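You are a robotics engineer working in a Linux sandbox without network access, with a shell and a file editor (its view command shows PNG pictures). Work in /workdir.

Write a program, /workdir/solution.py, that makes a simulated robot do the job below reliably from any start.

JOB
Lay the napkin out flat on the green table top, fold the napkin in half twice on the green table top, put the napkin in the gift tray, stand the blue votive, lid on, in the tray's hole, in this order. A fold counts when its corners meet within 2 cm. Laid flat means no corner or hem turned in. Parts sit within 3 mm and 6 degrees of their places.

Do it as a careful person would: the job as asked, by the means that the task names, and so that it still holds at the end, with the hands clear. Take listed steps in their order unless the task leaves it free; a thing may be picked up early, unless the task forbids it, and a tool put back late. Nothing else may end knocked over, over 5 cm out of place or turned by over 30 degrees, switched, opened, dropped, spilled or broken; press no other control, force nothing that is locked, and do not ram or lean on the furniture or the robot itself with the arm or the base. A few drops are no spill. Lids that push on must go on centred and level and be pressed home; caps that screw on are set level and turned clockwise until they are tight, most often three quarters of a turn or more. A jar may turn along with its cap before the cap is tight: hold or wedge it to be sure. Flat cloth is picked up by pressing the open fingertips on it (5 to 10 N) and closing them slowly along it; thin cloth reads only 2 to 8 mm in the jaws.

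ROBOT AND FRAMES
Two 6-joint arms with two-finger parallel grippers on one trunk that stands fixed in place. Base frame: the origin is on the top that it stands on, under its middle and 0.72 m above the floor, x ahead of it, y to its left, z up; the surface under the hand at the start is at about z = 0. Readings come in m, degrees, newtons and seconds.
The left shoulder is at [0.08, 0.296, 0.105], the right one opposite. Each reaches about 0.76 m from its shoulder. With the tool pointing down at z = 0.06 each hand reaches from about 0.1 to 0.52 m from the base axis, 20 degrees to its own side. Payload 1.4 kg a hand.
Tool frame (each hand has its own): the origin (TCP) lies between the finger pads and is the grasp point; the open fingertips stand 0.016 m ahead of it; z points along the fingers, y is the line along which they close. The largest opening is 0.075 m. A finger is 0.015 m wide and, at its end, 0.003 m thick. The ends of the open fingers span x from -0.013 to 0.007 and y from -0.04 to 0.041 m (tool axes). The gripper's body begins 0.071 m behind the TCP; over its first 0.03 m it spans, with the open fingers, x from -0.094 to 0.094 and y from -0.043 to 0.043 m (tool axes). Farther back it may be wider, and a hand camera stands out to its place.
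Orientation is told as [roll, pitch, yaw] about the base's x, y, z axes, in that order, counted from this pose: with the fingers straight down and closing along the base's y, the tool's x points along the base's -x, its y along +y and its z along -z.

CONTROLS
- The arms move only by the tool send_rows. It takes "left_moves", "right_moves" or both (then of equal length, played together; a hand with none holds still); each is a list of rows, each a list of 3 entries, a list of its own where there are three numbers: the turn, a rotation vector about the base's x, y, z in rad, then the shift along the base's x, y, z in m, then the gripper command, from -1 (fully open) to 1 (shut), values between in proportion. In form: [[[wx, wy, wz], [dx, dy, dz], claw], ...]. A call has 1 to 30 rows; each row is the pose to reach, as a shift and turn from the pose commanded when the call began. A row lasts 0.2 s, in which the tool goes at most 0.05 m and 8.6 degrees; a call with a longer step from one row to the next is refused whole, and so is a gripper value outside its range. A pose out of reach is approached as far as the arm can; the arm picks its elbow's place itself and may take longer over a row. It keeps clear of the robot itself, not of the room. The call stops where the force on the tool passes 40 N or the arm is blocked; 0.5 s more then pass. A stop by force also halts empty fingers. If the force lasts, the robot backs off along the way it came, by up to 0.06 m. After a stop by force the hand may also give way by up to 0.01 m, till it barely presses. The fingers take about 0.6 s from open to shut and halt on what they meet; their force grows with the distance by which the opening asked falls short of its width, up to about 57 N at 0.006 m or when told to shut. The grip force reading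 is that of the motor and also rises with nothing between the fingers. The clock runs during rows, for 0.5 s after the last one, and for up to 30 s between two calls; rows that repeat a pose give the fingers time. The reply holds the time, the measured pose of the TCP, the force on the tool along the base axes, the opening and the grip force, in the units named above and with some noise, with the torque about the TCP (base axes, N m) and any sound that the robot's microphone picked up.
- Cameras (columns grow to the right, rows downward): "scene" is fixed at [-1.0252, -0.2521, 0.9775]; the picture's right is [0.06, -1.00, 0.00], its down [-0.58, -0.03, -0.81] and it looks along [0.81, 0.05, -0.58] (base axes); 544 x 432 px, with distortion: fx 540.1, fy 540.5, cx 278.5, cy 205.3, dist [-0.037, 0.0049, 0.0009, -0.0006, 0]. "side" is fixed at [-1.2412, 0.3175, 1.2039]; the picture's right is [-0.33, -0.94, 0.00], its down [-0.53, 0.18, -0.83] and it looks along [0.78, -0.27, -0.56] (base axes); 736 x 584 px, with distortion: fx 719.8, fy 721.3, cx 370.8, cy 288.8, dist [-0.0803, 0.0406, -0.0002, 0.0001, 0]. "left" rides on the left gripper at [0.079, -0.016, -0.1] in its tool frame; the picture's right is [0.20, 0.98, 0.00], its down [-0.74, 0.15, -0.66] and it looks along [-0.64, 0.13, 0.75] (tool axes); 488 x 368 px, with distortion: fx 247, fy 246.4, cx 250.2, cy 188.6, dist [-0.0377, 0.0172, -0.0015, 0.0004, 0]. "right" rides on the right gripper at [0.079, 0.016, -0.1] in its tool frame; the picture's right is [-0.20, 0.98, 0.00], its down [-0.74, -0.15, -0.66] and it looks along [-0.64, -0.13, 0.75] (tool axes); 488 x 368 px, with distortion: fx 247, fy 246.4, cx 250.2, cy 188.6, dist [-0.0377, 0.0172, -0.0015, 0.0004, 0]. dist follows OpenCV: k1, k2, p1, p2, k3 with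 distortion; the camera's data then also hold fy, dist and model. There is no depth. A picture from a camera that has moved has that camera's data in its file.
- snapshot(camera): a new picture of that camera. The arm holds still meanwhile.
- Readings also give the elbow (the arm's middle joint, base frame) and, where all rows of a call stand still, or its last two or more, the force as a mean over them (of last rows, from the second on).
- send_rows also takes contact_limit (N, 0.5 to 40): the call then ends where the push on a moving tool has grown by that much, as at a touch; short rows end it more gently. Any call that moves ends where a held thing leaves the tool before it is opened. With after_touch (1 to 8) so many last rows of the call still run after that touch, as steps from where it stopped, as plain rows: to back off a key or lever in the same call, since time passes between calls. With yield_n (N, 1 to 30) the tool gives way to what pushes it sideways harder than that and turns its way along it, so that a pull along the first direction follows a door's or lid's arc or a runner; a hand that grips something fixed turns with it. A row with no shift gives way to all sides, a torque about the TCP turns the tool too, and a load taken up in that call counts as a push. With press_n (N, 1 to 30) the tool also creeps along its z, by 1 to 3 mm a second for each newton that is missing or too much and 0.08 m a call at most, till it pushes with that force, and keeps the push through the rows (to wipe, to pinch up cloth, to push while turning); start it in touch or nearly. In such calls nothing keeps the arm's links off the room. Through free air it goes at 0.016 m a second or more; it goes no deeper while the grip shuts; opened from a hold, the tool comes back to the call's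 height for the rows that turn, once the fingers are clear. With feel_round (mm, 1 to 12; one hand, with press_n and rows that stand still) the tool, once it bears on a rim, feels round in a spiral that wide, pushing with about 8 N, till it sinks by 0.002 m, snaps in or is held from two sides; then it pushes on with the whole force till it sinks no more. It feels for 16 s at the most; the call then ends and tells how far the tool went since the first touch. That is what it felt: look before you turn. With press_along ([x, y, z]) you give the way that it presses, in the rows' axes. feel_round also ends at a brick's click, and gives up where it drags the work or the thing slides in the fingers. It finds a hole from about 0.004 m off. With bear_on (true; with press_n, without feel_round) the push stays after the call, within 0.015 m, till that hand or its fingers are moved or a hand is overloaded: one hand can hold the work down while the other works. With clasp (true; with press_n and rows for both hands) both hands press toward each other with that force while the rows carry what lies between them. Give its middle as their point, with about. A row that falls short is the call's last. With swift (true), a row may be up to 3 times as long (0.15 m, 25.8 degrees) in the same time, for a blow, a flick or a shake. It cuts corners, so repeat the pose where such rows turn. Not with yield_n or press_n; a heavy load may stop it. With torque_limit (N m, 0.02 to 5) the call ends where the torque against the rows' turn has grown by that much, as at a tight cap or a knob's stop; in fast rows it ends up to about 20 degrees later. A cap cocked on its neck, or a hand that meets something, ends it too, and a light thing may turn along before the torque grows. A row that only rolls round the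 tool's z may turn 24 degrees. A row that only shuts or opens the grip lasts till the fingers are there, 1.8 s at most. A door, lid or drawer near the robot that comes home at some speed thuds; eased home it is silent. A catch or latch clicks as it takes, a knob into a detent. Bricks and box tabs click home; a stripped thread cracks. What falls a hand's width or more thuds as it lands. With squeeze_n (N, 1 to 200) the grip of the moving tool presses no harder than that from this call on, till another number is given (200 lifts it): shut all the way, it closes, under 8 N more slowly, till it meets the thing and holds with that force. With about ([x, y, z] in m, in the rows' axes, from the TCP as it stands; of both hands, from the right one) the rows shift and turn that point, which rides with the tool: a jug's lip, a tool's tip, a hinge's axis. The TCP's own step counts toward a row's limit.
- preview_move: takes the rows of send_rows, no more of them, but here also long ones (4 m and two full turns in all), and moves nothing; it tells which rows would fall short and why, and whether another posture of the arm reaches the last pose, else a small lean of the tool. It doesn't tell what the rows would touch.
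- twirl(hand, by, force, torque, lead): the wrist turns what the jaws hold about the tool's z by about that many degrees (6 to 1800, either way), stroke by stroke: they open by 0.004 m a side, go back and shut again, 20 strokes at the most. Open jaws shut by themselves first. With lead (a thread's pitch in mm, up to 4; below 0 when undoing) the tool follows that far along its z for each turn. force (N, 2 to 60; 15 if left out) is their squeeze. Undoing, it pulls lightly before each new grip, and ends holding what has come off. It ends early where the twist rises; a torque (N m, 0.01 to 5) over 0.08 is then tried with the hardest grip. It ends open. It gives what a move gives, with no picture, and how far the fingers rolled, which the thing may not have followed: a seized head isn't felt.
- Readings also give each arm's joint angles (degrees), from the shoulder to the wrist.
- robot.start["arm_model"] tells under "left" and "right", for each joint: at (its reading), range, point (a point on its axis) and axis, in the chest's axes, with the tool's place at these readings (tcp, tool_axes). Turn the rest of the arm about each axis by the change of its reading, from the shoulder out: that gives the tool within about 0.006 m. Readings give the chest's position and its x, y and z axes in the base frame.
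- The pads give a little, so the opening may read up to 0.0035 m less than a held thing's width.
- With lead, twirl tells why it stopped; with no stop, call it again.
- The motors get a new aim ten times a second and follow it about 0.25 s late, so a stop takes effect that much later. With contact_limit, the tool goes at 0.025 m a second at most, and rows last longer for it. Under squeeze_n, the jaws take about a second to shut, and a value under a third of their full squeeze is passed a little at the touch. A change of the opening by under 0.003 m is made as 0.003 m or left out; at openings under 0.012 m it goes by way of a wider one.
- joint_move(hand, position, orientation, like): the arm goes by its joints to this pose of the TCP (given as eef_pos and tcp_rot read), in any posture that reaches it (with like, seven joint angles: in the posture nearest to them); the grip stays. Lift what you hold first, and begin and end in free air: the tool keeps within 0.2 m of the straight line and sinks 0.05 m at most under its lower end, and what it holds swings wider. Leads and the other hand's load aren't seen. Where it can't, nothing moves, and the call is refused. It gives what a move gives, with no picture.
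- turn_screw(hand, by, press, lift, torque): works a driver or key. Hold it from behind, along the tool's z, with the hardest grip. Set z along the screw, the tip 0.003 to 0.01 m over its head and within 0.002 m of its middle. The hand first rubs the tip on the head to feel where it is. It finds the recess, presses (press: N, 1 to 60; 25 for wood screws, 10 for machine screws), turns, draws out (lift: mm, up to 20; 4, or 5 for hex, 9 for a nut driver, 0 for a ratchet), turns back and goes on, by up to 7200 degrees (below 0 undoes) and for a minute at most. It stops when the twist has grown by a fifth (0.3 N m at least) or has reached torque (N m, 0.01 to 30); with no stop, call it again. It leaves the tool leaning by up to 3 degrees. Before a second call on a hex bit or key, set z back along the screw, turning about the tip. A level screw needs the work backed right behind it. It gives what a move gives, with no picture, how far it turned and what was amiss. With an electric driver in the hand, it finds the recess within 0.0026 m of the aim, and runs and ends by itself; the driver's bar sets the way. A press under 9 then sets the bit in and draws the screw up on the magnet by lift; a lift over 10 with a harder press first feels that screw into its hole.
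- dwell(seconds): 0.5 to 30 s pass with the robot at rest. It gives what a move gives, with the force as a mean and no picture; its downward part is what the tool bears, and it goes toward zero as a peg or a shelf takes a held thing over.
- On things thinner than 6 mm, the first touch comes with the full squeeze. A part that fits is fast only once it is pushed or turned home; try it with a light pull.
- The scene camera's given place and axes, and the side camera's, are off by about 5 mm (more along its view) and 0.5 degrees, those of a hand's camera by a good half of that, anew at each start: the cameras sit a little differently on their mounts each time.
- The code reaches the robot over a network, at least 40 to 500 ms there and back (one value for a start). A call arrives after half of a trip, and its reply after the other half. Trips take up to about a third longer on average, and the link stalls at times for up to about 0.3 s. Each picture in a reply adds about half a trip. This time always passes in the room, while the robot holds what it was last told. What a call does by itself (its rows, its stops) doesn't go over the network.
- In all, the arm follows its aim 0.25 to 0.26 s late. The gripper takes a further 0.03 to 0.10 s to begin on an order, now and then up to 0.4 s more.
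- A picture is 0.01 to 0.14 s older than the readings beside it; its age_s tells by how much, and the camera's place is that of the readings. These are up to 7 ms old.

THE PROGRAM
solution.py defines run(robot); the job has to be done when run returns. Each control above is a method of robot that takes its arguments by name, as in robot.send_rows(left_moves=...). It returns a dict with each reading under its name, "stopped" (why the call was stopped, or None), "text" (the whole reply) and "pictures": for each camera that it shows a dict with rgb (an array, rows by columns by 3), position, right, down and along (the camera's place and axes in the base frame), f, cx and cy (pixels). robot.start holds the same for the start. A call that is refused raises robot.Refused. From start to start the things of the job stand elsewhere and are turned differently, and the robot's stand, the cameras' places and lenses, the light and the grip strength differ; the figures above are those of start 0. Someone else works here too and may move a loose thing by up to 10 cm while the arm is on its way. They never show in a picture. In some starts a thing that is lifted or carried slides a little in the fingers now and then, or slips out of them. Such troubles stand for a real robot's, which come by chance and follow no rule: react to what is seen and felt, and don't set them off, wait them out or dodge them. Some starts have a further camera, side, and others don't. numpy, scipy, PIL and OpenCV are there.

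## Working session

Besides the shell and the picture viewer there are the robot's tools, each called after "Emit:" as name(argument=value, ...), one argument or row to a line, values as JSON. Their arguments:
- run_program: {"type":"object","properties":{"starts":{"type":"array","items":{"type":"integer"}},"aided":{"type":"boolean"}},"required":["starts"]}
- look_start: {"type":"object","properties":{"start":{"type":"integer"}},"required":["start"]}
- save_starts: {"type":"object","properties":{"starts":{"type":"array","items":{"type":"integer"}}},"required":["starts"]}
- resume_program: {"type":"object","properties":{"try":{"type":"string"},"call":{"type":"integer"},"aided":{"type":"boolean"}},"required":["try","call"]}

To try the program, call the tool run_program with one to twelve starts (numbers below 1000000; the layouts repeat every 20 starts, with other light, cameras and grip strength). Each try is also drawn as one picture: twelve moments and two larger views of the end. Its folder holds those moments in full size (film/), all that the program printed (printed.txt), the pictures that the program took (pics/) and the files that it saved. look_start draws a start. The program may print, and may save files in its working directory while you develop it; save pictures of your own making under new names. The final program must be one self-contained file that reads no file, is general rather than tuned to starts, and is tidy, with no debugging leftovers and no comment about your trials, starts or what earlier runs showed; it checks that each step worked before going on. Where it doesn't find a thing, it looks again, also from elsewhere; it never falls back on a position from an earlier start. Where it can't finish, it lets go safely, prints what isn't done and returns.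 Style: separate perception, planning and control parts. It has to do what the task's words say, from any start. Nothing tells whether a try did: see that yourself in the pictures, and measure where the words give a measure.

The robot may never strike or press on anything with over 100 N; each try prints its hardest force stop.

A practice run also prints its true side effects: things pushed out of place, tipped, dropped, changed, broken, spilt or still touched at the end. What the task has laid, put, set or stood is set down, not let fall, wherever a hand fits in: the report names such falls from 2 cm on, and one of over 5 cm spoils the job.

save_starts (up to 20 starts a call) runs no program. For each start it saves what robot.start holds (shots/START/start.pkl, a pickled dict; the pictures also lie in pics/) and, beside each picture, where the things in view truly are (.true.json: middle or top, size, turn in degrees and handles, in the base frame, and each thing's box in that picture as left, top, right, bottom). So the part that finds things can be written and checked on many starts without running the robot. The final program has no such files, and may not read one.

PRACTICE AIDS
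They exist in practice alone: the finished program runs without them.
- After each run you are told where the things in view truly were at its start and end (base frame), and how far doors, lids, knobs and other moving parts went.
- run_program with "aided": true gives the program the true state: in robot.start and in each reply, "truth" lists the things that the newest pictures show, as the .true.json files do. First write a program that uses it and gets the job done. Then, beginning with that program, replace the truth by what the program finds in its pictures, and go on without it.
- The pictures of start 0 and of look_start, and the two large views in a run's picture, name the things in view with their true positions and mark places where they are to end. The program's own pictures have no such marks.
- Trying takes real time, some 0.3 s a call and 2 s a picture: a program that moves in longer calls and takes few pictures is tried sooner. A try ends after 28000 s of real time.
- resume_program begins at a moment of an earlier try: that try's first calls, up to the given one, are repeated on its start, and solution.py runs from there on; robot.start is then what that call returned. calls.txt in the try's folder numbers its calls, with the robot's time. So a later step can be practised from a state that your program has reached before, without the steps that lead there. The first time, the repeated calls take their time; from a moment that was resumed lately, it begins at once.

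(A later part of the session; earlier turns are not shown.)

```bash
cd /workdir && cat src/k_foldplan.py src/m_hands.py
```

```text
class Abreast:
    """Both hands on a line through `centre`, the left one ahead in the direction `line`, each closing across it.
    They lean `apart` (left, right), and `tilt` (left, right) makes the fingers point to the right of the line.
    With their cameras turned `inward`, hands that differ in tilt can be close together without leaning apart."""

    def __init__(self, centre, line, z, apart=0.0, tilt=0.0, inward=False):
        self.centre, self.line, self.z, self.inward = np.array(centre), line, z, inward
        self.apart, self.tilt = (dict(zip(HANDS, np.radians(np.broadcast_to(x, 2)))) for x in (apart, tilt))

    def axes(self, hand):
        along = at_height(heading(self.line), 0.0)
        yaw = self.line - np.pi * ((hand == "left") != self.inward)
        return turn(-self.tilt[hand] * along) @ turn(SIGN[hand] * self.apart[hand] * np.cross(UP, along)) @ tool_axes(yaw)

    def move(self, hand, gap):
        return Move(at_height(self.centre + SIGN[hand] * gap / 2 * heading(self.line), self.z), self.axes(hand))


class Fold:
    """A fold made from the middle: both hands pinch the cloth on the line of the fold and lift it till its two halves
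    hang side by side (`lift`), then draw it down onto the table (`lay`). The half on the trailing side ends on top."""

    def __init__(self, places, opening, apart, inward=False):
        self.centre, self.line = (places["left"] + places["right"]) / 2, bearing(places["left"] - places["right"])
        self.inward = inward
        stand = Abreast(self.centre, self.line, 0.0, apart, 0.0, inward)
        self.pinches = {h: Pinch(places[h], stand.axes(h), opening) for h in HANDS}
        self.lift, self.lay, self.trail = [], [], 0.0

    def landing(self, end, trail, heights, apart, tilts):
        """The stages from where the cloth hangs free to where the fold lies at `end`."""
        self.trail = trail
        return [Abreast(end + run * heading(trail), trail + np.pi / 2, z, lean, tilt, self.inward)
                for run, z, lean, tilt in zip((0.17, 0.137, 0.022, 0.0), heights, apart, tilts)]


def first_fold(corners):
    """For the flat napkin with these corners. The strip is laid with its open side away from the robot."""
    places = {}
    for hand, near, far in (("right", *corners[:2]), ("left", *corners[:1:-1])):
        hidden = SIDE - np.linalg.norm(near - far)       # in ripples, most of them in the near half
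        places[hand] = far + unit(near - far) * (SIDE / 2 - 0.003 - 0.25 * hidden)
    across = unit(places["left"] - places["right"])
    fold = Fold({h: places[h] - SIGN[h] * 0.018 * across for h in HANDS}, 0.036, 14)
    top, *fold.lay = fold.landing(np.array([0.135, 0.0]), 0.0, (0.16, 0.125, 0.025, 0.012), (14, 14, 5, 0), (30, 26, 3, -2))
    fold.lift = [Abreast(fold.centre, fold.line, 0.1, 14), Abreast([0.26, 0.0], (fold.line + top.line) / 2, 0.165, 14, 17), top]
    return fold


def second_fold(corners):
    """For the strip with these corners. The right hand takes its open side, and the fold is laid toward the right."""
    near, far = corners[::3].mean(0), corners[1:3].mean(0)
    across = unit(near - far)
    along = -left_of(across)
    places = {"right": far + 0.025 * across + 0.002 * along, "left": near - 0.016 * across + 0.004 * along}
    fold = Fold(places, 0.038, (0, -4), inward=True)
    top, *fold.lay = fold.landing(np.array([0.187, -0.11]), np.radians(86), (0.17, 0.125, 0.027, 0.014), [0] * 4,
                                  ((-8, 32), (-5, 35), (0, 40), (0, 42)))
    fold.lift = [Abreast(fold.centre, fold.line, 0.09, (0, -2), (-3, 37), True), top]
    return fold


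class Delivery:
    """The folded napkin's way into the tray. One hand draws it by the side that faces the tray, low enough for the
    rest to trail: first by pressing on it (`slide`), till the wrist can keep its turn all the way, then in a pinch."""

    OPENING, INSET, OFF_MIDDLE = 0.06, 0.014, 0.012

    def __init__(self, arm, corners, tray):
        self.arm = arm
        middles = (corners + np.roll(corners, -1, 0)) / 2
        side = int(np.argmax(middles @ (tray.place[:2] - corners.mean(0))))
        along = unit(corners[(side + 1) % 4] - corners[side])
        ahead, away = -left_of(along), along * np.sign(along[0])
        self.yaw, self.start = bearing(ahead), middles[side] - self.INSET * ahead
        gather = away * self.OPENING / 2
        self.pinch = Pinch(self.start + self.OFF_MIDDLE * away - gather, tool_axes(self.yaw), self.OPENING, gather)
        self.slide = None
        if abs(wrap(self.yaw - arm.facing(self.pinch.place))) > np.radians(112):
            way = self._way(tray)
            self.slide = Pinch(self.start, tool_axes(self.yaw + np.pi), self.OPENING)
            self.slide_end = Move(at_height(arm.chain.foot + [0.19, 0.0] - 0.025 * way, 0.0), tool_axes(bearing(-way)))

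    def _way(self, tray):
        """The direction in which the napkin goes into the tray."""
        return tray.axes[:2, 0] * np.sign(tray.axes[:2, 0] @ heading(self.yaw))

    def _move(self, xy, z, way):
        outreach = np.linalg.norm(xy - self.arm.chain.foot)
        return Move(at_height(xy, z), tool_axes(bearing(way), way * 2.4 * max(outreach - 0.4, 0.0)))

    def _end(self, tray):
        way = self._way(tray)
        return tray.at(BED_MIDDLE)[:2] + 0.071 * way + self.OFF_MIDDLE * left_of(way) * np.sign(left_of(way)[0]), way

    def approach(self, tray):
        """Along the table to just before the tray."""
        end, way = self._end(tray)
        first = self.pinch.place + self.pinch.gather + 0.025 * heading(self.yaw)
        return [self._move(first, 0.03, heading(self.yaw)), self._move(end - 0.36 * way + [0.02, 0.0], 0.05, way)]

    def entry(self, tray):
        """Over the rim and down into the compartment."""
        end, way = self._end(tray)
        return [self._move(end - run * way, z, way) for run, z in ((0.278, 0.08), (0.118, 0.08), (0.038, 0.045), (0.0, 0.016))]
class Hands:
    """What the hands do with cloth."""

    PINCH_PRESS, RELEASE_PRESS, SQUEEZE = 6, 3, 52
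    THINNEST, TIGHT = 0.0004, 0.0045       # openings: with any cloth, and with all layers clamped
    FARTHEST = 0.38                        # hanging cloth stays in front of the sill

    def __init__(self, motion, eyes):
        self.motion, self.eyes = motion, eyes

    def park(self, hand, aside=0.12, roll=0.0):
        """Takes the hand out of the other one's way, to that far outside its own foot."""
        motion, arm = self.motion, self.motion.arms[hand]
        point = at_height(arm.chain.foot + [0.15, SIGN[hand] * aside], 0.15)
        motion.travel({hand: arm.reach(point, arm.easy_axes(point, arm.facing(point) + roll)[None])[0][0]}, FULL_OPENING)

    def holds_cloth(self, *hands):
        return all(self.THINNEST < self.motion.reading(h, "opening") < 0.02 for h in hands)

    def easy_move(self, hand, point, yaw):
        """A move to the point with a yaw as near to that one as the wrist allows."""
        arm, point = self.motion.arms[hand], np.array(point, float)
        facing = arm.facing(point)
        return Move(point, arm.easy_axes(point, facing + np.clip(wrap(yaw - facing), -1.9, 1.9)))

    def through(self, stages, **options):
        """Takes both hands through the stages; returns whether they got there with the cloth."""
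        return not self.motion.go({h: [stage[h] for stage in stages] for h in HANDS}, **options) and self.holds_cloth(*HANDS)

    def press(self, moves, force, speed=0.18, **options):
        """Sets the fingers on the table just below them and plays the moves, keeping up their push."""
        motion = self.motion
        paths = motion.plan(moves, speed, least_rows=3)[0]
        motion.play({h: [(motion.aimed_joints(h), motion.opening[h])] * 5 + path for h, path in paths.items()},
                    rest=1, press_n=force, press_along=[0, 0, -1], **options)

    def hover(self, pinches):
        """Brings the open hands above their pinches."""
        postures, neighbour = {}, None
        for hand, pinch in pinches.items():
            arm = self.motion.arms[hand]
            q, reached = arm.reach(at_height(pinch.place, 0.004), pinch.axes[None])
            postures[hand], miss = arm.follow(at_height(pinch.place, 0.07), pinch.axes, q[0], neighbour)
            neighbour = arm.balls(postures[hand])
            if not reached[0] or miss > 0.02:
                return False
        return not self.motion.travel(postures, FULL_OPENING, floor=0.06)

    def look_again(self, hand, pinch, napkin):
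        """Aims the pinch anew from close by. Returns whether the cloth is still where it was."""
        view = self.eyes.picture(hand)
        if pinch.corner:
            corners = ClothView(view, pinch.corner.point, 0.08, self.eyes.open_table).corners()
            offsets = [c.point - pinch.corner.point for c in corners if c.score > 0.6 * pinch.corner.score]
            offset = min(offsets, key=np.linalg.norm, default=np.ones(2))
            if np.linalg.norm(offset) < 0.012:
                pinch.place = pinch.place + offset
                return True
        return not napkin.has_moved(view, 0.02 if napkin.area < 0.31 * SIDE ** 2 else 0.007)

    def come_down(self, pinches, napkin):
        """Brings the open fingers down onto the cloth. With a map of the napkin, the hands look first."""
        if not self.hover(pinches) or napkin and not all(self.look_again(h, p, napkin) for h, p in pinches.items()):
            return False
        return not self.motion.go({h: [Move(tip_over(p.place, z, p.axes), p.axes, p.opening) for z in (0.02, 0.006)]
                                   for h, p in pinches.items()}, speed=0.12, least_rows=2)

    def pinch(self, pinches, napkin=None):
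        """Pinches up the cloth; returns whether all the hands hold it."""
        motion = self.motion
        if not self.come_down(pinches, napkin):
            return False
        self.press({h: [Move(motion.aim(h)[0] + at_height(p.gather, 0.0) * share, opening=p.opening * (1 - share))
                        for share in (0.5, 1.0)] for h, p in pinches.items()}, self.PINCH_PRESS, squeeze_n=self.SQUEEZE)
        return self.holds_cloth(*pinches)

    def unpinch(self, pinches, wider=0.014):
        """Undoes pinches on the table, the fingers wiping the cloth back to where they took it from."""
        motion = self.motion
        self.press({h: [Move(motion.aim(h)[0] - at_height(p.gather, 0.0) * share * (1 + wider / p.opening),
                             opening=(p.opening + wider) * share) for share in (0.4, 0.7, 1.0)] for h, p in pinches.items()},
                   self.RELEASE_PRESS)

    def put_down(self, pinches):
        """Lowers whatever the hands hold to the table and lets go."""
        motion = self.motion
        shut = {h: p for h, p in pinches.items() if motion.opening[h] < 0.02}
        if shut and all(motion.aim(h)[0][2] < 0.02 for h in shut):
            return self.unpinch(shut, wider=0.004)
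        for hand in sorted(shut, key=self.holds_cloth):
            point, axes = motion.aim(hand)
            if self.holds_cloth(hand):
                motion.go({hand: self.easy_move(hand, [np.clip(point[0] - point[2], 0.14, 0.28), point[1], 0.012], yaw_of(axes))})
            motion.go({hand: Move(opening=Hold.OPENING)}, least_rows=3)
            self.park(hand)

    def streak(self, hand, pinch, napkin):
        """Hangs the cloth from one pinch and draws it out across the middle of the table."""
        motion, sign = self.motion, SIGN[hand]
        self.park(OTHER[hand])
        if self.pinch({hand: pinch}, napkin):
            point, axes = motion.aim(hand)
            way = [at_height(point, 0.12)] + [[0.22, sign * y, z] for y, z in ((-0.14, 0.4), (0.0, 0.2), (0.13, 0.04), (0.17, 0.012))]
            if not motion.go({hand: [self.easy_move(hand, place, yaw_of(axes)) for place in way]}, speed=0.22):
                motion.go({hand: Move(opening=Hold.OPENING)}, least_rows=3)
                return True
        self.put_down({hand: pinch})
        return False

    def spread(self, spread, napkin):
        """Hangs the cloth from two pinches, draws it taut and lays it down."""
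        if self.pinch(spread.carry.take, napkin) and self._hang_and_lay(spread):
            self.unpinch(spread.carry.lay)
            return True
        self.put_down(spread.carry.take)
        return False

    def _hang_and_lay(self, spread):
        motion, carry, trail = self.motion, spread.carry, heading(spread.lay.trail)
        points, yaws = {h: motion.aim(h)[0] for h in HANDS}, {h: yaw_of(motion.aim(h)[1]) for h in HANDS}
        ends = {h: p.place + p.gather for h, p in carry.lay.items()}
        taken, laid = (points["left"] - points["right"])[:2], ends["left"] - ends["right"]
        middle, end = (points["left"] + points["right"])[:2] / 2, (ends["left"] + ends["right"]) / 2
        widest = np.linalg.norm(laid) - 0.002
        gap = max(widest - (spread.widest - spread.width), min(np.linalg.norm(taken), widest))
        swing = wrap(bearing(laid) - bearing(taken))

        def both(centre, z, gap, done=1.0):
            """The hands that share of the way through their turn; one that would be too far swings round the other."""
            across = gap * heading(bearing(taken) + done * swing)
            places = {h: centre + SIGN[h] * across / 2 for h in HANDS}
            near, far = sorted(HANDS, key=lambda h: places[h][0])
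            places[near][0] = np.clip(places[near][0], 0.07, self.FARTHEST)
            ahead = min(abs(across[0]), self.FARTHEST - places[near][0])
            places[far] = places[near] + [ahead, SIGN[far] * np.sign(across[1]) * np.sqrt(gap ** 2 - ahead ** 2)]
            back = wrap(bearing(places["left"] - places["right"]) - bearing(across))
            return {h: self.easy_move(h, at_height(places[h], z), yaws[h] + done * carry.turns[h] + back) for h in HANDS}

        over, top = np.array([0.21, end[1] + 0.15 * trail[1]]), 0.3 if spread.lay is SQUARE_LAY else 0.34
        first_gap = min(np.linalg.norm(taken), gap)
        if not self.through([{h: Move(points[h] + UP * 0.04) for h in HANDS}, both((2 * middle + over) / 3, 0.15, first_gap, 0.35),
                             both((middle + 2 * over) / 3, 0.24, (first_gap + gap) / 2, 0.7), both(over, top, gap)], speed=0.2):
            return False
        if gap < widest - 0.004:
            taut = not self.through([both(over, top, widest)], contact_limit=7)
            gap = min(np.linalg.norm(motion.tip("left")[0] - motion.tip("right")[0]) - 0.008, widest) if taut else widest
        lowest = {h: Move(tip_over(end + SIGN[h] * gap / 2 * unit(laid), 0.008, p.axes), p.axes) for h, p in carry.lay.items()}
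        low = {h: Move(move.point + at_height(0.009 * trail, 0.008), move.axes) for h, move in lowest.items()}
        return (self.through([both(end + 0.304 * trail, top - 0.017, gap)], speed=0.15, rest=3) and self.through(
            [both(end + 0.254 * trail, 0.24, gap), both(end + 0.044 * trail, 0.035, gap), low, lowest], speed=0.15))

    def clamps(self, hand):
        """Whether the fingers clamp all layers; they bite again if they have stopped on the loop."""
        motion = self.motion
        for _ in range(2):
            opening = motion.reading(hand, "opening")
            if opening > self.TIGHT:
                motion.go({hand: [Move(opening=opening + 0.004), Move(opening=0.0)]}, least_rows=2)
        return self.THINNEST < motion.reading(hand, "opening") <= self.TIGHT

    def pinch_in_turn(self, fold, napkin):
        """For pinches too close for two upright hands: the right hand goes first, then tilts out of the way."""
        left, right = fold.pinches["left"], fold.pinches["right"]
        self.park("left", aside=-0.1, roll=-1.6)
        if not (self.pinch({"right": right}, napkin) and self.clamps("right")):
            return False
        tilted = Abreast(fold.centre, fold.line, 0.0, -2, 42, fold.inward).axes("right")
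        self.motion.go({"right": Move(at_height(self.motion.aim("right")[0], 0.014), tilted)})
        return self.pinch({"left": left})

    def fold(self, fold, napkin):
        """Makes the fold; returns whether the cloth was held till it lay on the table."""
        motion = self.motion
        if (self.pinch_in_turn(fold, napkin) if fold.inward else self.pinch(fold.pinches, napkin)) and all(map(self.clamps, HANDS)):
            gap = np.linalg.norm((motion.tip("left")[0] - motion.tip("right")[0])[:2]) + (0.002 if fold.inward else 0.006)
            lift, lay = ([{h: stage.move(h, gap) for h in HANDS} for stage in stages] for stages in (fold.lift, fold.lay))
            if self.through(lift, speed=0.13, rest=2) and self.through(lay, speed=0.15):
                back = at_height(-heading(fold.trail), 0.0)
                motion.go({h: Move(motion.aim(h)[0] + 0.012 * back, opening=0.025) for h in HANDS}, least_rows=4)
                motion.go({h: [Move(motion.aim(h)[0] + 0.025 * back + UP * z) for z in (0.003, 0.06)] for h in HANDS}, speed=0.1)
                return True
        self.put_down(fold.pinches)
        return False

    def slide(self, hand, delivery, napkin):
        """Draws the folded napkin along the table under the fingertips."""
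        if self.come_down({hand: delivery.slide}, napkin):
            end = delivery.slide_end
            self.press({hand: Move(at_height(end.point, self.motion.aim(hand)[0][2]), end.axes)}, self.RELEASE_PRESS, speed=0.07)

    def deliver(self, hand, delivery, napkin, tray, find_tray):
        """Draws the folded napkin into the tray, which `find_tray` finds again on the way."""
        motion = self.motion
        if self.pinch({hand: delivery.pinch}, napkin) and not motion.go({hand: delivery.approach(tray)}, speed=0.15, rest=1):
            tray = find_tray()
            if self.holds_cloth(hand) and not motion.go({hand: delivery.entry(tray)}, speed=0.15):
                turned = yaw_of(motion.aim(hand)[1]) - delivery.yaw
                gather = turn(UP * turned)[:2, :2] @ delivery.pinch.gather
                self.unpinch({hand: Pinch(motion.aim(hand)[0], None, delivery.OPENING, gather)}, wider=0.004)
                return True
        self.put_down({hand: delivery.pinch})
        return False
```

```bash
cd /workdir && cat src/p_job.py src/j_grip.py
```

```text
class Job:
    """The steps of the job, each checked by looking."""

    ROUNDS, TRIES = 6, 4

    def __init__(self, motion, eyes):
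        self.motion, self.eyes = motion, eyes
        self.hands, self.parts = Hands(motion, eyes), Parts(motion, eyes)
        self.tray = self.votive = self.lid = None

    def survey(self, region):
        """Looks at the napkin, which is expected in that region, until its whole outline has been seen."""
        napkin = ClothMap([0.2, 0.0], 0.4, self.eyes.open_table)
        middle = region[:, 1].mean()
        targets = {h: region[SIGN[h] * (region[:, 1] - middle) > -0.03] for h in HANDS}
        for count in range(4):
            for view in self.eyes.look(targets):
                napkin.add(view)
            rim = napkin.unseen_rim()
            if napkin.area < 0.004:
                targets = {h: disc_points([0.2, SIGN[h] * (0.1 + 0.08 * count)], 0.22) for h in HANDS}
            elif len(rim) < 60:
                break
            else:
                targets = {self.parts.nearest_hand(np.median(rim, axis=0)): rim[::len(rim) // 24]}
        if napkin.area < 0.004:
            raise Unfinished("the napkin was not found")
        return napkin

    def survey_anew(self):
        scene = ClothView(self.eyes.picture("scene"), [0.2, 0.0], 0.4, self.eyes.open_table, z=0.02)
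        return self.survey(disc_points(np.median(scene.points[scene.cloth], axis=0) if scene.area > 0.002 else [0.2, 0.0], 0.17))

    @staticmethod
    def lies_flat(napkin):
        box = napkin.quadrangle()
        sides = np.linalg.norm(box - np.roll(box, 1, 0), axis=1)
        corners = [c.point for c in napkin.corners() if c.score > 0.15]
        return (napkin.area > 0.92 * SIDE ** 2 and np.all(np.abs(sides - SIDE) < 0.016) and len(corners) >= 4
                and cdist(box, corners).min(1).max() < 0.016)

    def flatten(self, napkin):
        missed = []
        for _ in range(self.ROUNDS):
            if self.lies_flat(napkin):
                break
            spread = best_spread(napkin, self.motion.arms, missed)
            streak = None if spread else best_streak(napkin, self.motion.arms, missed)
            if spread and self.hands.spread(spread, napkin):
                napkin, missed = self.survey(spread.region()), []
            elif streak and self.hands.streak(*streak, napkin):
                napkin, missed = self.survey(disc_points([0.22, 0.0], 0.2)), []
            elif spread or streak:
                missed += [hold.point for hold in spread.holds] if spread else [streak[1].place]
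                napkin = self.survey_anew()
            else:
                raise Unfinished("the napkin is out of reach")
        return napkin

    def fold(self, plan, napkin):
        fold = plan(napkin.quadrangle())
        done = self.hands.fold(fold, napkin)
        end = fold.lay[-1]
        length = np.linalg.norm(fold.pinches["left"].place - fold.pinches["right"].place) + 0.06
        region = np.array([at_height(end.centre + a * length / 2 * heading(end.line) + b * heading(fold.trail), 0.0)
                           for a in np.linspace(-1, 1, 5) for b in (-0.02, 0.07, 0.16)])
        return done, self.survey(region)

    def find_tray(self):
        self.tray = self.parts.search("tray", lambda view: view.tray(), 0.15, self.tray)[0]

    def see_tray(self, view):
        self.tray = view.tray(self.tray) or view.tray() or self.tray
        return self.tray

    def put_in_tray(self, napkin):
        self.find_tray()
        hand = self.parts.nearest_hand(self.tray.place)
        self.hands.park(OTHER[hand])
        delivery = Delivery(self.motion.arms[hand], napkin.quadrangle(), self.tray)
        if delivery.slide:
            self.hands.slide(hand, delivery, napkin)
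            napkin = self.survey(disc_points(delivery.slide_end.point[:2] - 0.065 * heading(delivery.yaw), 0.12))
            self.hands.park(OTHER[hand])
            delivery = Delivery(self.motion.arms[hand], napkin.quadrangle(), self.tray)
        return self.hands.deliver(hand, delivery, napkin, self.tray, lambda: self.see_tray(self.parts.see(hand)))

    def move_part(self, shape, pose, fin_yaw, target, clear, hover, force, home):
        """Takes the lid or the votive and seats it at the place that `target` tells, from a picture or from memory.
        Returns whether it has been let go there."""
        parts, hand = self.parts, self.parts.nearest_hand(pose.place)
        cost, q = part_grip(self.motion.arms[hand], shape, pose, fin_yaw)
        held = parts.take(hand, shape, pose, q) if np.isfinite(cost) else None
        if held is None:
            return False
        for _ in range(3):
            if parts.carry(hand, shape, held, target(None), clear):
                held, place = parts.lower(hand, shape, held, target, [hover, hover])
                if place is not None and parts.seat(hand, held, place, force, home):
                    parts.let_go(hand, shape)
                    return True
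            if not parts.holds(hand, shape):
                break
        parts.set_back(hand, shape, held, pose.place)
        return False

    def lid_seat(self, view):
        found = view and (view.round_thing_near(VOTIVE, self.votive) or view.round_thing(VOTIVE))
        self.votive = found or self.votive
        return self.votive.place + UP * LID_SEAT if found or not view else None

    def hole_floor(self, view):
        hole = view and view.hole(self.see_tray(view))
        return (hole.place if hole else self.tray.at(HOLE_MIDDLE)) + UP * (TRAY_FLOOR - HOLE_MIDDLE[2])

    def put_lid_on(self):
        parts = self.parts
        for _ in range(self.TRIES):
            self.votive = parts.search("votive", lambda view: view.round_thing(VOTIVE), 0.03, self.votive)[0]
            self.lid, view = parts.search("lid", lambda view: view.round_thing(LID), 0.03, self.lid)
            if self.move_part(LID, self.lid, view.fin_yaw(self.lid), self.lid_seat, 0.088, 0.02, 10, -0.002):
                shut = parts.see(parts.nearest_hand(self.votive.place)).round_thing_near(SHUT_VOTIVE, self.votive)
                if shut:
                    self.votive = shut
                    return
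        raise Unfinished("the lid is not on the votive")

    def stand_votive(self):
        parts = self.parts
        for _ in range(self.TRIES):
            self.find_tray()
            self.votive = parts.search("votive", lambda view: view.round_thing(SHUT_VOTIVE), 0.03, self.votive)[0]
            if self.move_part(SHUT_VOTIVE, self.votive, None, self.hole_floor, 0.058, 0.036, 6, 0.006):
                view = parts.see(parts.nearest_hand(self.tray.place))
                place = self.hole_floor(None)
                standing = view.round_thing_near(SHUT_VOTIVE, Pose(place))
                if standing and np.linalg.norm(standing.place - place) < 0.01:
                    return
        raise Unfinished("the votive does not stand in the tray's hole")
YAWS = np.radians(np.arange(0, 360, 15))


class Pinch:
    """How a hand pinches up cloth: it comes down at `place` and shifts by `gather` while it shuts.
    `corner` is the corner of the cloth that it is aimed at, if any."""

    def __init__(self, place, axes, opening, gather=(0.0, 0.0), corner=None):
        self.place, self.axes, self.opening = np.array(place[:2]), axes, opening
        self.gather, self.corner = np.array(gather), corner


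class Hold:
    """A place to pinch the cloth: the point where two edges meet, and the direction half way between them.
    The cloth will be pulled taut from there along `line`; `care` tells how much it matters to close along that."""

    OPENING = 0.036

    def __init__(self, point, inward, line, care=0.0, margin=0.014, corner=None):
        self.point, self.inward, self.line = np.array(point[:2]), inward, line
        self.care, self.margin, self.corner = care, margin, corner
        self.normals = np.array([heading(inward - np.pi / 4), heading(inward + np.pi / 4)])

    @classmethod
    def at_corner(cls, corner, side):
        return cls(corner.point, bearing(corner.inward), bearing(corner.sides[side]), 2.5, 0.009, corner)

    def moved(self, point, angle):
        return Hold(point, self.inward + angle, self.line + angle, 0.0, self.margin)

    def gather(self, yaw):
        """How the hand moves while it shuts, so that neither finger pulls at the rest of the cloth."""
        closing = np.stack([-np.sin(yaw), np.cos(yaw)], -1)
        return self.OPENING / 2 * np.abs(closing @ self.normals.T) @ self.normals

    def open_place(self, yaw):
        return self.point + self.margin * self.normals.sum(0) + self.gather(yaw)

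    def pinch(self, axes):
        yaw = yaw_of(axes)
        return Pinch(self.open_place(yaw), axes, self.OPENING, self.gather(yaw), self.corner)


class Grips:
    """The postures in which a hand has both fingertips on the table at a hold, cheapest first."""

    LEANS = np.radians([0, 8, -8, 16, -16, 24, -24, 31, -31, 38, -38, 45, -45])

    def __init__(self, arm, hold):
        self.yaws = YAWS + hold.line
        index, leans = (x.ravel() for x in np.meshgrid(np.arange(len(YAWS)), self.LEANS))
        axes = turn(self.yaws[index, None] * UP) @ TOOL_DOWN @ turn(leans[:, None] * [0.0, 1.0, 0.0])
        q, reached = arm.reach(np.c_[hold.open_place(self.yaws[index]), np.full(len(index), 0.004)], axes)
        clearance = arm.clearance(q, None)
        costs = (leans / np.radians(28)) ** 2 + hold.care * np.cos(YAWS[index]) ** 2
        costs += 0.3 * (q[:, 5] / np.radians(100)) ** 4 + 40 * np.maximum(0.01 - clearance, 0)
        order = [i for i in np.argsort(costs) if reached[i] and clearance[i] > 0.001]
        self.q, self.axes, self.index, self.costs = q[order], axes[order], index[order], costs[order]


def paired_grips(arms, grips):
    """For each two yaws (left, right): the least cost of grips that leave room between the arms, and these grips."""
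    left, right, count = grips["left"], grips["right"], len(YAWS)
    costs, choice = np.full((count, count), np.inf), np.zeros((count, count, 2), int)
    if len(left.q) and len(right.q):
        radii, a, b = arms["left"].chain.ball_radius, arms["left"].balls(left.q), arms["right"].balls(right.q)
        apart = cdist(a.reshape(-1, 3), b.reshape(-1, 3)).reshape(len(a), len(radii), len(b), len(radii))
        room = (apart - radii[:, None, None] - radii).min((1, 3)) - Arm.NEIGHBOUR_MARGIN - 0.02
        total = np.where(room > 0, left.costs[:, None] + right.costs + 15 * np.maximum(0.02 - room, 0), np.inf)
        i, j = np.unravel_index(np.argsort(-total, axis=None), total.shape)
        costs[left.index[i], right.index[j]], choice[left.index[i], right.index[j]] = total[i, j], np.c_[i, j]
    return costs, choice


class Carry:
    """Pinches that take the cloth at `holds` and lay it down at `goals`, each hand turning with it.
    `cost` is infinite if there are none."""

    TWIST_COST = 0.4        # for a hand that turns one step more or less than the cloth

    def __init__(self, arms, holds, goals):
        self.turns = {h: goals[h].line - holds[h].line for h in HANDS}
        take, lay = ({h: Grips(arms[h], places[h]) for h in HANDS} for places in (holds, goals))
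        (take_costs, take_choice), (lay_costs, lay_choice) = paired_grips(arms, take), paired_grips(arms, lay)
        for axis, hand in enumerate(HANDS):
            start, end = arms[hand].facing(holds[hand].point), arms[hand].facing(goals[hand].point)
            wound_up = np.abs(wrap(take[hand].yaws - start) + self.turns[hand] + start - end) > np.radians(170)
            np.moveaxis(take_costs, axis, 0)[wound_up] = np.inf
        twists = list(itertools.product((0, -1, 1, -2, 2), repeat=2))
        totals = np.array([take_costs + np.roll(lay_costs, np.negative(t), (0, 1)) + self.TWIST_COST * np.dot(t, t)
                           for t in twists])
        twist, *first = np.unravel_index(np.argmin(totals), totals.shape)
        self.cost = float(totals.min())
        if np.isfinite(self.cost):
            last = (np.array(first) + twists[twist]) % len(YAWS)
            self.take = {h: holds[h].pinch(take[h].axes[i]) for h, i in zip(HANDS, take_choice[tuple(first)])}
            self.lay = {h: goals[h].pinch(lay[h].axes[i]) for h, i in zip(HANDS, lay_choice[tuple(last)])}
```

```bash
cd /workdir
cat src/a_head.py src/c_motion.py; cat runs/044_start4/log.txt | cut -c1-220
```

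```text
import itertools

import cv2
import numpy as np
from scipy import ndimage
from scipy.spatial.distance import cdist
from scipy.spatial.transform import Rotation

HANDS = ("left", "right")
OTHER = {"left": "right", "right": "left"}
SIGN = {"left": 1, "right": -1}
JOINTS = [0, 1, 3, 4, 5, 6]        # the readings list one more joint, which is fixed
TOOL_DOWN = np.diag([-1.0, 1.0, -1.0])
UP = np.array([0.0, 0.0, 1.0])
TIP = np.array([-0.002, 0.0, 0.016])   # middle of the fingertips, tool frame
FINGER_WIDTH = 0.015
FULL_OPENING = 0.075


class Unfinished(Exception):
    """A step of the job could not be done."""


def turn(vector):
    return Rotation.from_rotvec(vector).as_matrix()


def turn_vector(matrix):
    return Rotation.from_matrix(matrix).as_rotvec()


def unit(v):
    v = np.asarray(v, float)
    return v / (np.linalg.norm(v) + 1e-12)


def heading(angle):
    return np.array([np.cos(angle), np.sin(angle)])


def bearing(v):
    return float(np.arctan2(v[1], v[0]))


def left_of(v):
    return np.array([-v[1], v[0]])


def crossing(a, along_a, b, along_b):
    return a + along_a * np.linalg.solve(np.c_[along_a, along_b], b - a)[0]


def wrap(angle, period=2 * np.pi):
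    return (angle + period / 2) % period - period / 2


def at_height(xy, z):
    return np.array([xy[0], xy[1], z], float)


def tool_axes(yaw, lean=(0.0, 0.0)):
    """Fingers down, turned by yaw, then leant so that they point toward `lean` (its length in rad)."""
    return turn([lean[1], -lean[0], 0.0]) @ turn(UP * yaw) @ TOOL_DOWN


def yaw_of(axes):
    """The yaw of the tool once its lean is taken out."""
    tilt = unit(np.cross(-UP, axes[:, 2])) * np.arccos(np.clip(-axes[2, 2], -1, 1))
    return bearing(-(turn(-tilt) @ axes)[:, 0])


def claw_for(opening):
    return float(np.clip(1.0 - 2.0 * opening / FULL_OPENING, -1.0, 1.0))


def tip_over(xy, z, axes):
    """Where the middle of the fingertips is when their lowest part is above `xy` at height z."""
    return at_height(xy, z) + axes[:, 0] * np.clip(axes[2, 0] / 0.2, -1, 1) * FINGER_WIDTH / 2


class Pose:
    """Where a thing's underside is and how the thing is turned; `fit` is the share of its outline that was seen there."""

    def __init__(self, place, axes=np.eye(3), fit=0.0):
        self.place, self.axes, self.fit = np.array(place, float), axes, fit

    def at(self, points):
        return self.place + np.asarray(points) @ self.axes.T

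    def within(self, frame):
        return Pose(frame.axes.T @ (self.place - frame.place), frame.axes.T @ self.axes, self.fit)

    def carried_by(self, frame):
        return Pose(frame.at(self.place), frame.axes @ self.axes, self.fit)

    @property
    def tilt(self):
        return float(np.arccos(np.clip(self.axes[2, 2], -1, 1)))
class Move:
    """A goal for one hand: fingertip place, tool axes and opening; what is left out stays."""

    def __init__(self, point=None, axes=None, opening=None):
        self.point = None if point is None else np.asarray(point, float)
        self.axes, self.opening = axes, opening


class Motion:
    """Turns goals into rows, sends them and keeps track of what is commanded."""

    ROW_SHIFT, ROW_TURN, CALL_ROWS = 0.046, np.radians(8.2), 30

    def __init__(self, robot, model):
        self.robot = robot
        self.reply = robot.start
        chest = np.array(robot.start["chest position"])
        self.arms = {h: Arm(model[h], chest) for h in HANDS}
        self.commanded = {h: self.read_joints(h) for h in HANDS}
        self.opening = {h: FULL_OPENING for h in HANDS}

    def reading(self, hand, name):
        return np.array(self.reply[f"{hand}_{name}"], float)

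    def read_joints(self, hand):
        """The joint readings, refined by the TCP's reading, which has the finer steps."""
        chain = self.arms[hand].chain
        q = np.radians(self.reading(hand, "joint angles")[JOINTS])
        position, _, points, spins, _ = chain.state(q)
        J = np.cross(spins, position - points).T
        return q + J.T @ np.linalg.solve(J @ J.T + 0.005 * np.eye(3), self.reading(hand, "eef_pos") - position)

    def joints(self, hand):
        return self.read_joints(hand) + self.arms[hand].offset

    def aimed_joints(self, hand):
        return self.commanded[hand] + self.arms[hand].offset

    def tip(self, hand):
        return self.arms[hand].tip(self.joints(hand))

    def aim(self, hand):
        return self.arms[hand].tip(self.aimed_joints(hand))

    def balls(self, hand):
        return self.arms[hand].balls(self.aimed_joints(hand))

    def plan(self, goals, speed=0.18, least_rows=1, start=None):
        """Rows (true joint angles, opening) for each hand along straight legs through its goals,
        and the worst miss on the way."""
        goals = {h: g if isinstance(g, list) else [g] for h, g in goals.items()}
        latest = {h: self.aimed_joints(h) for h in HANDS} | (start or {})
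        paths = {h: [(latest[h], self.opening[h])] for h in goals}
        wanted = {h: self.arms[h].tip(latest[h]) for h in goals}
        worst = 0.0
        for leg in range(max(len(g) for g in goals.values())):
            legs, count = {}, least_rows
            for hand, moves in goals.items():
                move = moves[leg] if leg < len(moves) else Move()
                point, axes = wanted[hand]
                end = (point if move.point is None else move.point, axes if move.axes is None else move.axes)
                axes_at, angle = self._swing(self.arms[hand], point, axes, *end)
                opening = paths[hand][-1][1]
                legs[hand] = (point, end[0], axes_at, opening, opening if move.opening is None else move.opening)
                count = max(count, np.linalg.norm(end[0] - point) / (0.2 * speed), 1.05 * angle / self.ROW_TURN)
                wanted[hand] = end
            count = int(np.ceil(count - 1e-6))
            for share in np.arange(1, count + 1) / count:
                row = {}
                for hand, (a, b, axes_at, open_a, open_b) in legs.items():
                    neighbour = self.arms[OTHER[hand]].balls(latest[OTHER[hand]])
                    latest[hand], miss = self.arms[hand].follow(a + (b - a) * share, axes_at(share), latest[hand], neighbour)
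                    row[hand] = (latest[hand], open_a + (open_b - open_a) * share)
                    worst = max(worst, miss)
                self._append(paths, row)
        return {h: p[1:] for h, p in paths.items()}, worst

    @staticmethod
    def _swing(arm, start, start_axes, end, end_axes):
        """The tool's axes along a leg, turning the way that the wrist's roll allows, and the angle."""
        def split(point, axes):
            tilt = unit(np.cross(-UP, axes[:, 2])) * np.arccos(np.clip(-axes[2, 2], -1, 1))
            facing = arm.facing(point)
            return tilt, facing + wrap(yaw_of(axes) - facing)
        (tilt_a, yaw_a), (tilt_b, yaw_b) = split(start, start_axes), split(end, end_axes)

        def axes_at(share):
            return turn(tilt_a + (tilt_b - tilt_a) * share) @ tool_axes(yaw_a + (yaw_b - yaw_a) * share)
        return axes_at, float(np.hypot(np.linalg.norm(tilt_b - tilt_a), yaw_b - yaw_a))

    def _append(self, paths, row):
        """Adds a row, in as many parts as the limits on one step ask for."""
        for parts in range(1, 200):
            shares = np.linspace(0, 1, parts + 1)
            steps = {h: np.array([paths[h][-1][0] + (q - paths[h][-1][0]) * s for s in shares]) for h, (q, _) in row.items()}
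            poses = [self.arms[h].read_pose(steps[h]) for h in row]
            if all(np.linalg.norm(np.diff(p, axis=0), axis=1).max() <= self.ROW_SHIFT
                   and np.linalg.norm(turn_vector(r[1:] @ np.swapaxes(r[:-1], 1, 2)), axis=1).max() <= self.ROW_TURN
                   for p, r in poses):
                break
        for hand, (_, opening) in row.items():
            before = paths[hand][-1][1]
            paths[hand] += list(zip(steps[hand][1:], before + (opening - before) * shares[1:]))

    def play(self, paths, rest=0, **options):
        """Sends the rows; returns why they were stopped, or None."""
        paths = {h: p + [p[-1]] * rest for h, p in paths.items()}
        for first in range(0, len(next(iter(paths.values()))), self.CALL_ROWS):
            rows, part = {}, {h: p[first:first + self.CALL_ROWS] for h, p in paths.items()}
            for hand, path in part.items():
                arm = self.arms[hand]
                p0, r0 = arm.chain.pose(self.commanded[hand])
                poses = [(*arm.read_pose(q), opening) for q, opening in path]
                rows[f"{hand}_moves"] = [[turn_vector(r @ r0.T).tolist(), (p - p0).tolist(), claw_for(opening)]
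                                         for p, r, opening in poses]
            self.reply = self.robot.send_rows(**rows, **options)
            stopped = self.reply["stopped"]
            for hand, path in part.items():
                self.commanded[hand] = path[-1][0] - self.arms[hand].offset
                self.opening[hand] = path[-1][1]
                if "press_n" not in options and not stopped and self._astray(hand):
                    stopped = "fell short"
            if stopped or "press_n" in options:
                self.commanded.update({h: self.read_joints(h) for h in part})
            if stopped:
                return stopped
        return None

    def _astray(self, hand):
        (point, axes), (aim, aim_axes) = self.tip(hand), self.aim(hand)
        return np.linalg.norm(point - aim) > 0.018 or np.linalg.norm(turn_vector(axes @ aim_axes.T)) > 0.1

    def go(self, goals, speed=0.18, least_rows=1, **options):
        """Moves the fingertips along straight legs."""
        paths, miss = self.plan(goals, speed, least_rows)
        return "out of reach" if miss > 0.015 else self.play(paths, **options)

    def travel(self, postures, opening=None, floor=0.085):
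        """Moves hands through free air to postures, rising first if they are low; both at once where that is safe."""
        low = {h: Move(at_height(self.aim(h)[0], floor + 0.01)) for h in postures if self.aim(h)[0][2] < floor}
        rises = self.plan(low, speed=0.22)[0] if low else {}
        latest = {h: rises[h][-1][0] if h in rises else self.aimed_joints(h) for h in HANDS}
        for order in (list(postures), list(postures)[::-1]):
            paths = self._in_turn(order, dict(latest), postures, opening, floor)
            if paths:
                break
        else:
            return "no way"
        if len(paths) == 2:
            (first, lead), (second, follow) = paths.items()
            for delay in range(0, len(lead) + 2, 2):
                paths = self._padded({first: lead, second: follow[:1] * delay + follow})
                q, others = (np.array([row[0] for row in paths[h]]) for h in (first, second))
                if self.arms[first].room_beside(q, self.arms[second].balls(others))[1:-1].min(initial=1.0) > 0.012:
                    break
        count = len(next(iter(rises.values()), []))
        return self.play({h: rises.get(h, path[:1] * count) + path[1:] for h, path in paths.items()}, rest=1)

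    def _in_turn(self, order, latest, postures, opening, floor):
        """The rows by which the hands reach their postures one after the other; None if there is no way."""
        paths = {h: [(latest[h], self.opening[h])] for h in order}
        for hand in order:
            neighbour = self.arms[OTHER[hand]].balls(latest[OTHER[hand]])
            route = self.arms[hand].route(latest[hand], postures[hand], neighbour, floor)
            if route is None:
                return None
            for via in route:
                self._append(paths, {hand: (via, self.opening[hand] if opening is None else opening)})
            latest[hand] = postures[hand]
        return paths

    @staticmethod
    def _padded(paths):
        count = max(len(path) for path in paths.values())
        return {h: path + path[-1:] * (count - len(path)) for h, path in paths.items()}
SURVEY s0 t297 #6 views 3 area 1.01 [324, 311, 302, 314] 0.96 0.95O1:1 0.90W1:3 0.54W0:0
    true [[71, -155, 1], [72, 159, 1], [360, 163, 1], [385, -147, 4]] [314, 288, 311, 314] 438
FOLD t297 #6
   pinch l t312 #11 [220, 144] lean -14 yaw -87 tip [223, 135, 4] 0.0016 OK
   pinch r t312 #11 [233, -132] lean -14 yaw 93 tip [230, -125, 4] 0.0016 OK
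 fold done True t322 #15
SURVEY s1 t336 #21 views 3 area 0.53 [160, 322, 156, 323] 0.51 0.96O1:- 0.73O0:2 0.71W1:0 0.66W0:-
    true [[282, -158, 3], [281, 156, 1], [282, 159, 1], [285, -154, 6]] [314, 3, 313, 6] 317
fold1 True [3, 5] [[128, -161], [288, -161], [282, 161], [126, 162]]
FOLD t336 #21
   pinch r t356 #26 [260, 2] lean -4 yaw -1 tip [261, 3, 3] 0.0016 OK
   T B t356 #27 [[286, -152, 4], [285, 148, 3], [291, 146, 1], [296, -136, 4]] [215, 197, 149] [262, 3, 3]
   pinch l t367 #31 [143, 4] lean 0 yaw 179 tip [146, 5, 4] 0.002 OK
   T B t367 #32 [[273, -154, 4], [267, 151, 2], [274, 148, 1], [284, -139, 4]] [146, 5, 4] [263, 2, 10]
   T C t371 #35 [[245, 41, 1], [186, 100, 1], [258, 57, 23], [265, 42, 19]] [139, 64, 167] [257, 54, 167]
   T C t375 #38 [[238, 40, 5], [191, 65, 1], [242, 27, 2], [262, 27, 1]] [125, -103, 11] [245, -117, 10]
 fold done True t381 #40
SURVEY s2 t384 #43 views 2 area 0.31 [161, 169, 187, 177] 0.29 0.91O0:1 0.78W1:- 0.64O0:- 0.56O0:- 0.52O0:3 0.32O0:0
    true [[229, 30, 6], [179, 52, 1], [233, 18, 3], [252, 20, 1]] [55, 64, 19, 26] 80
fold2 True 80
```

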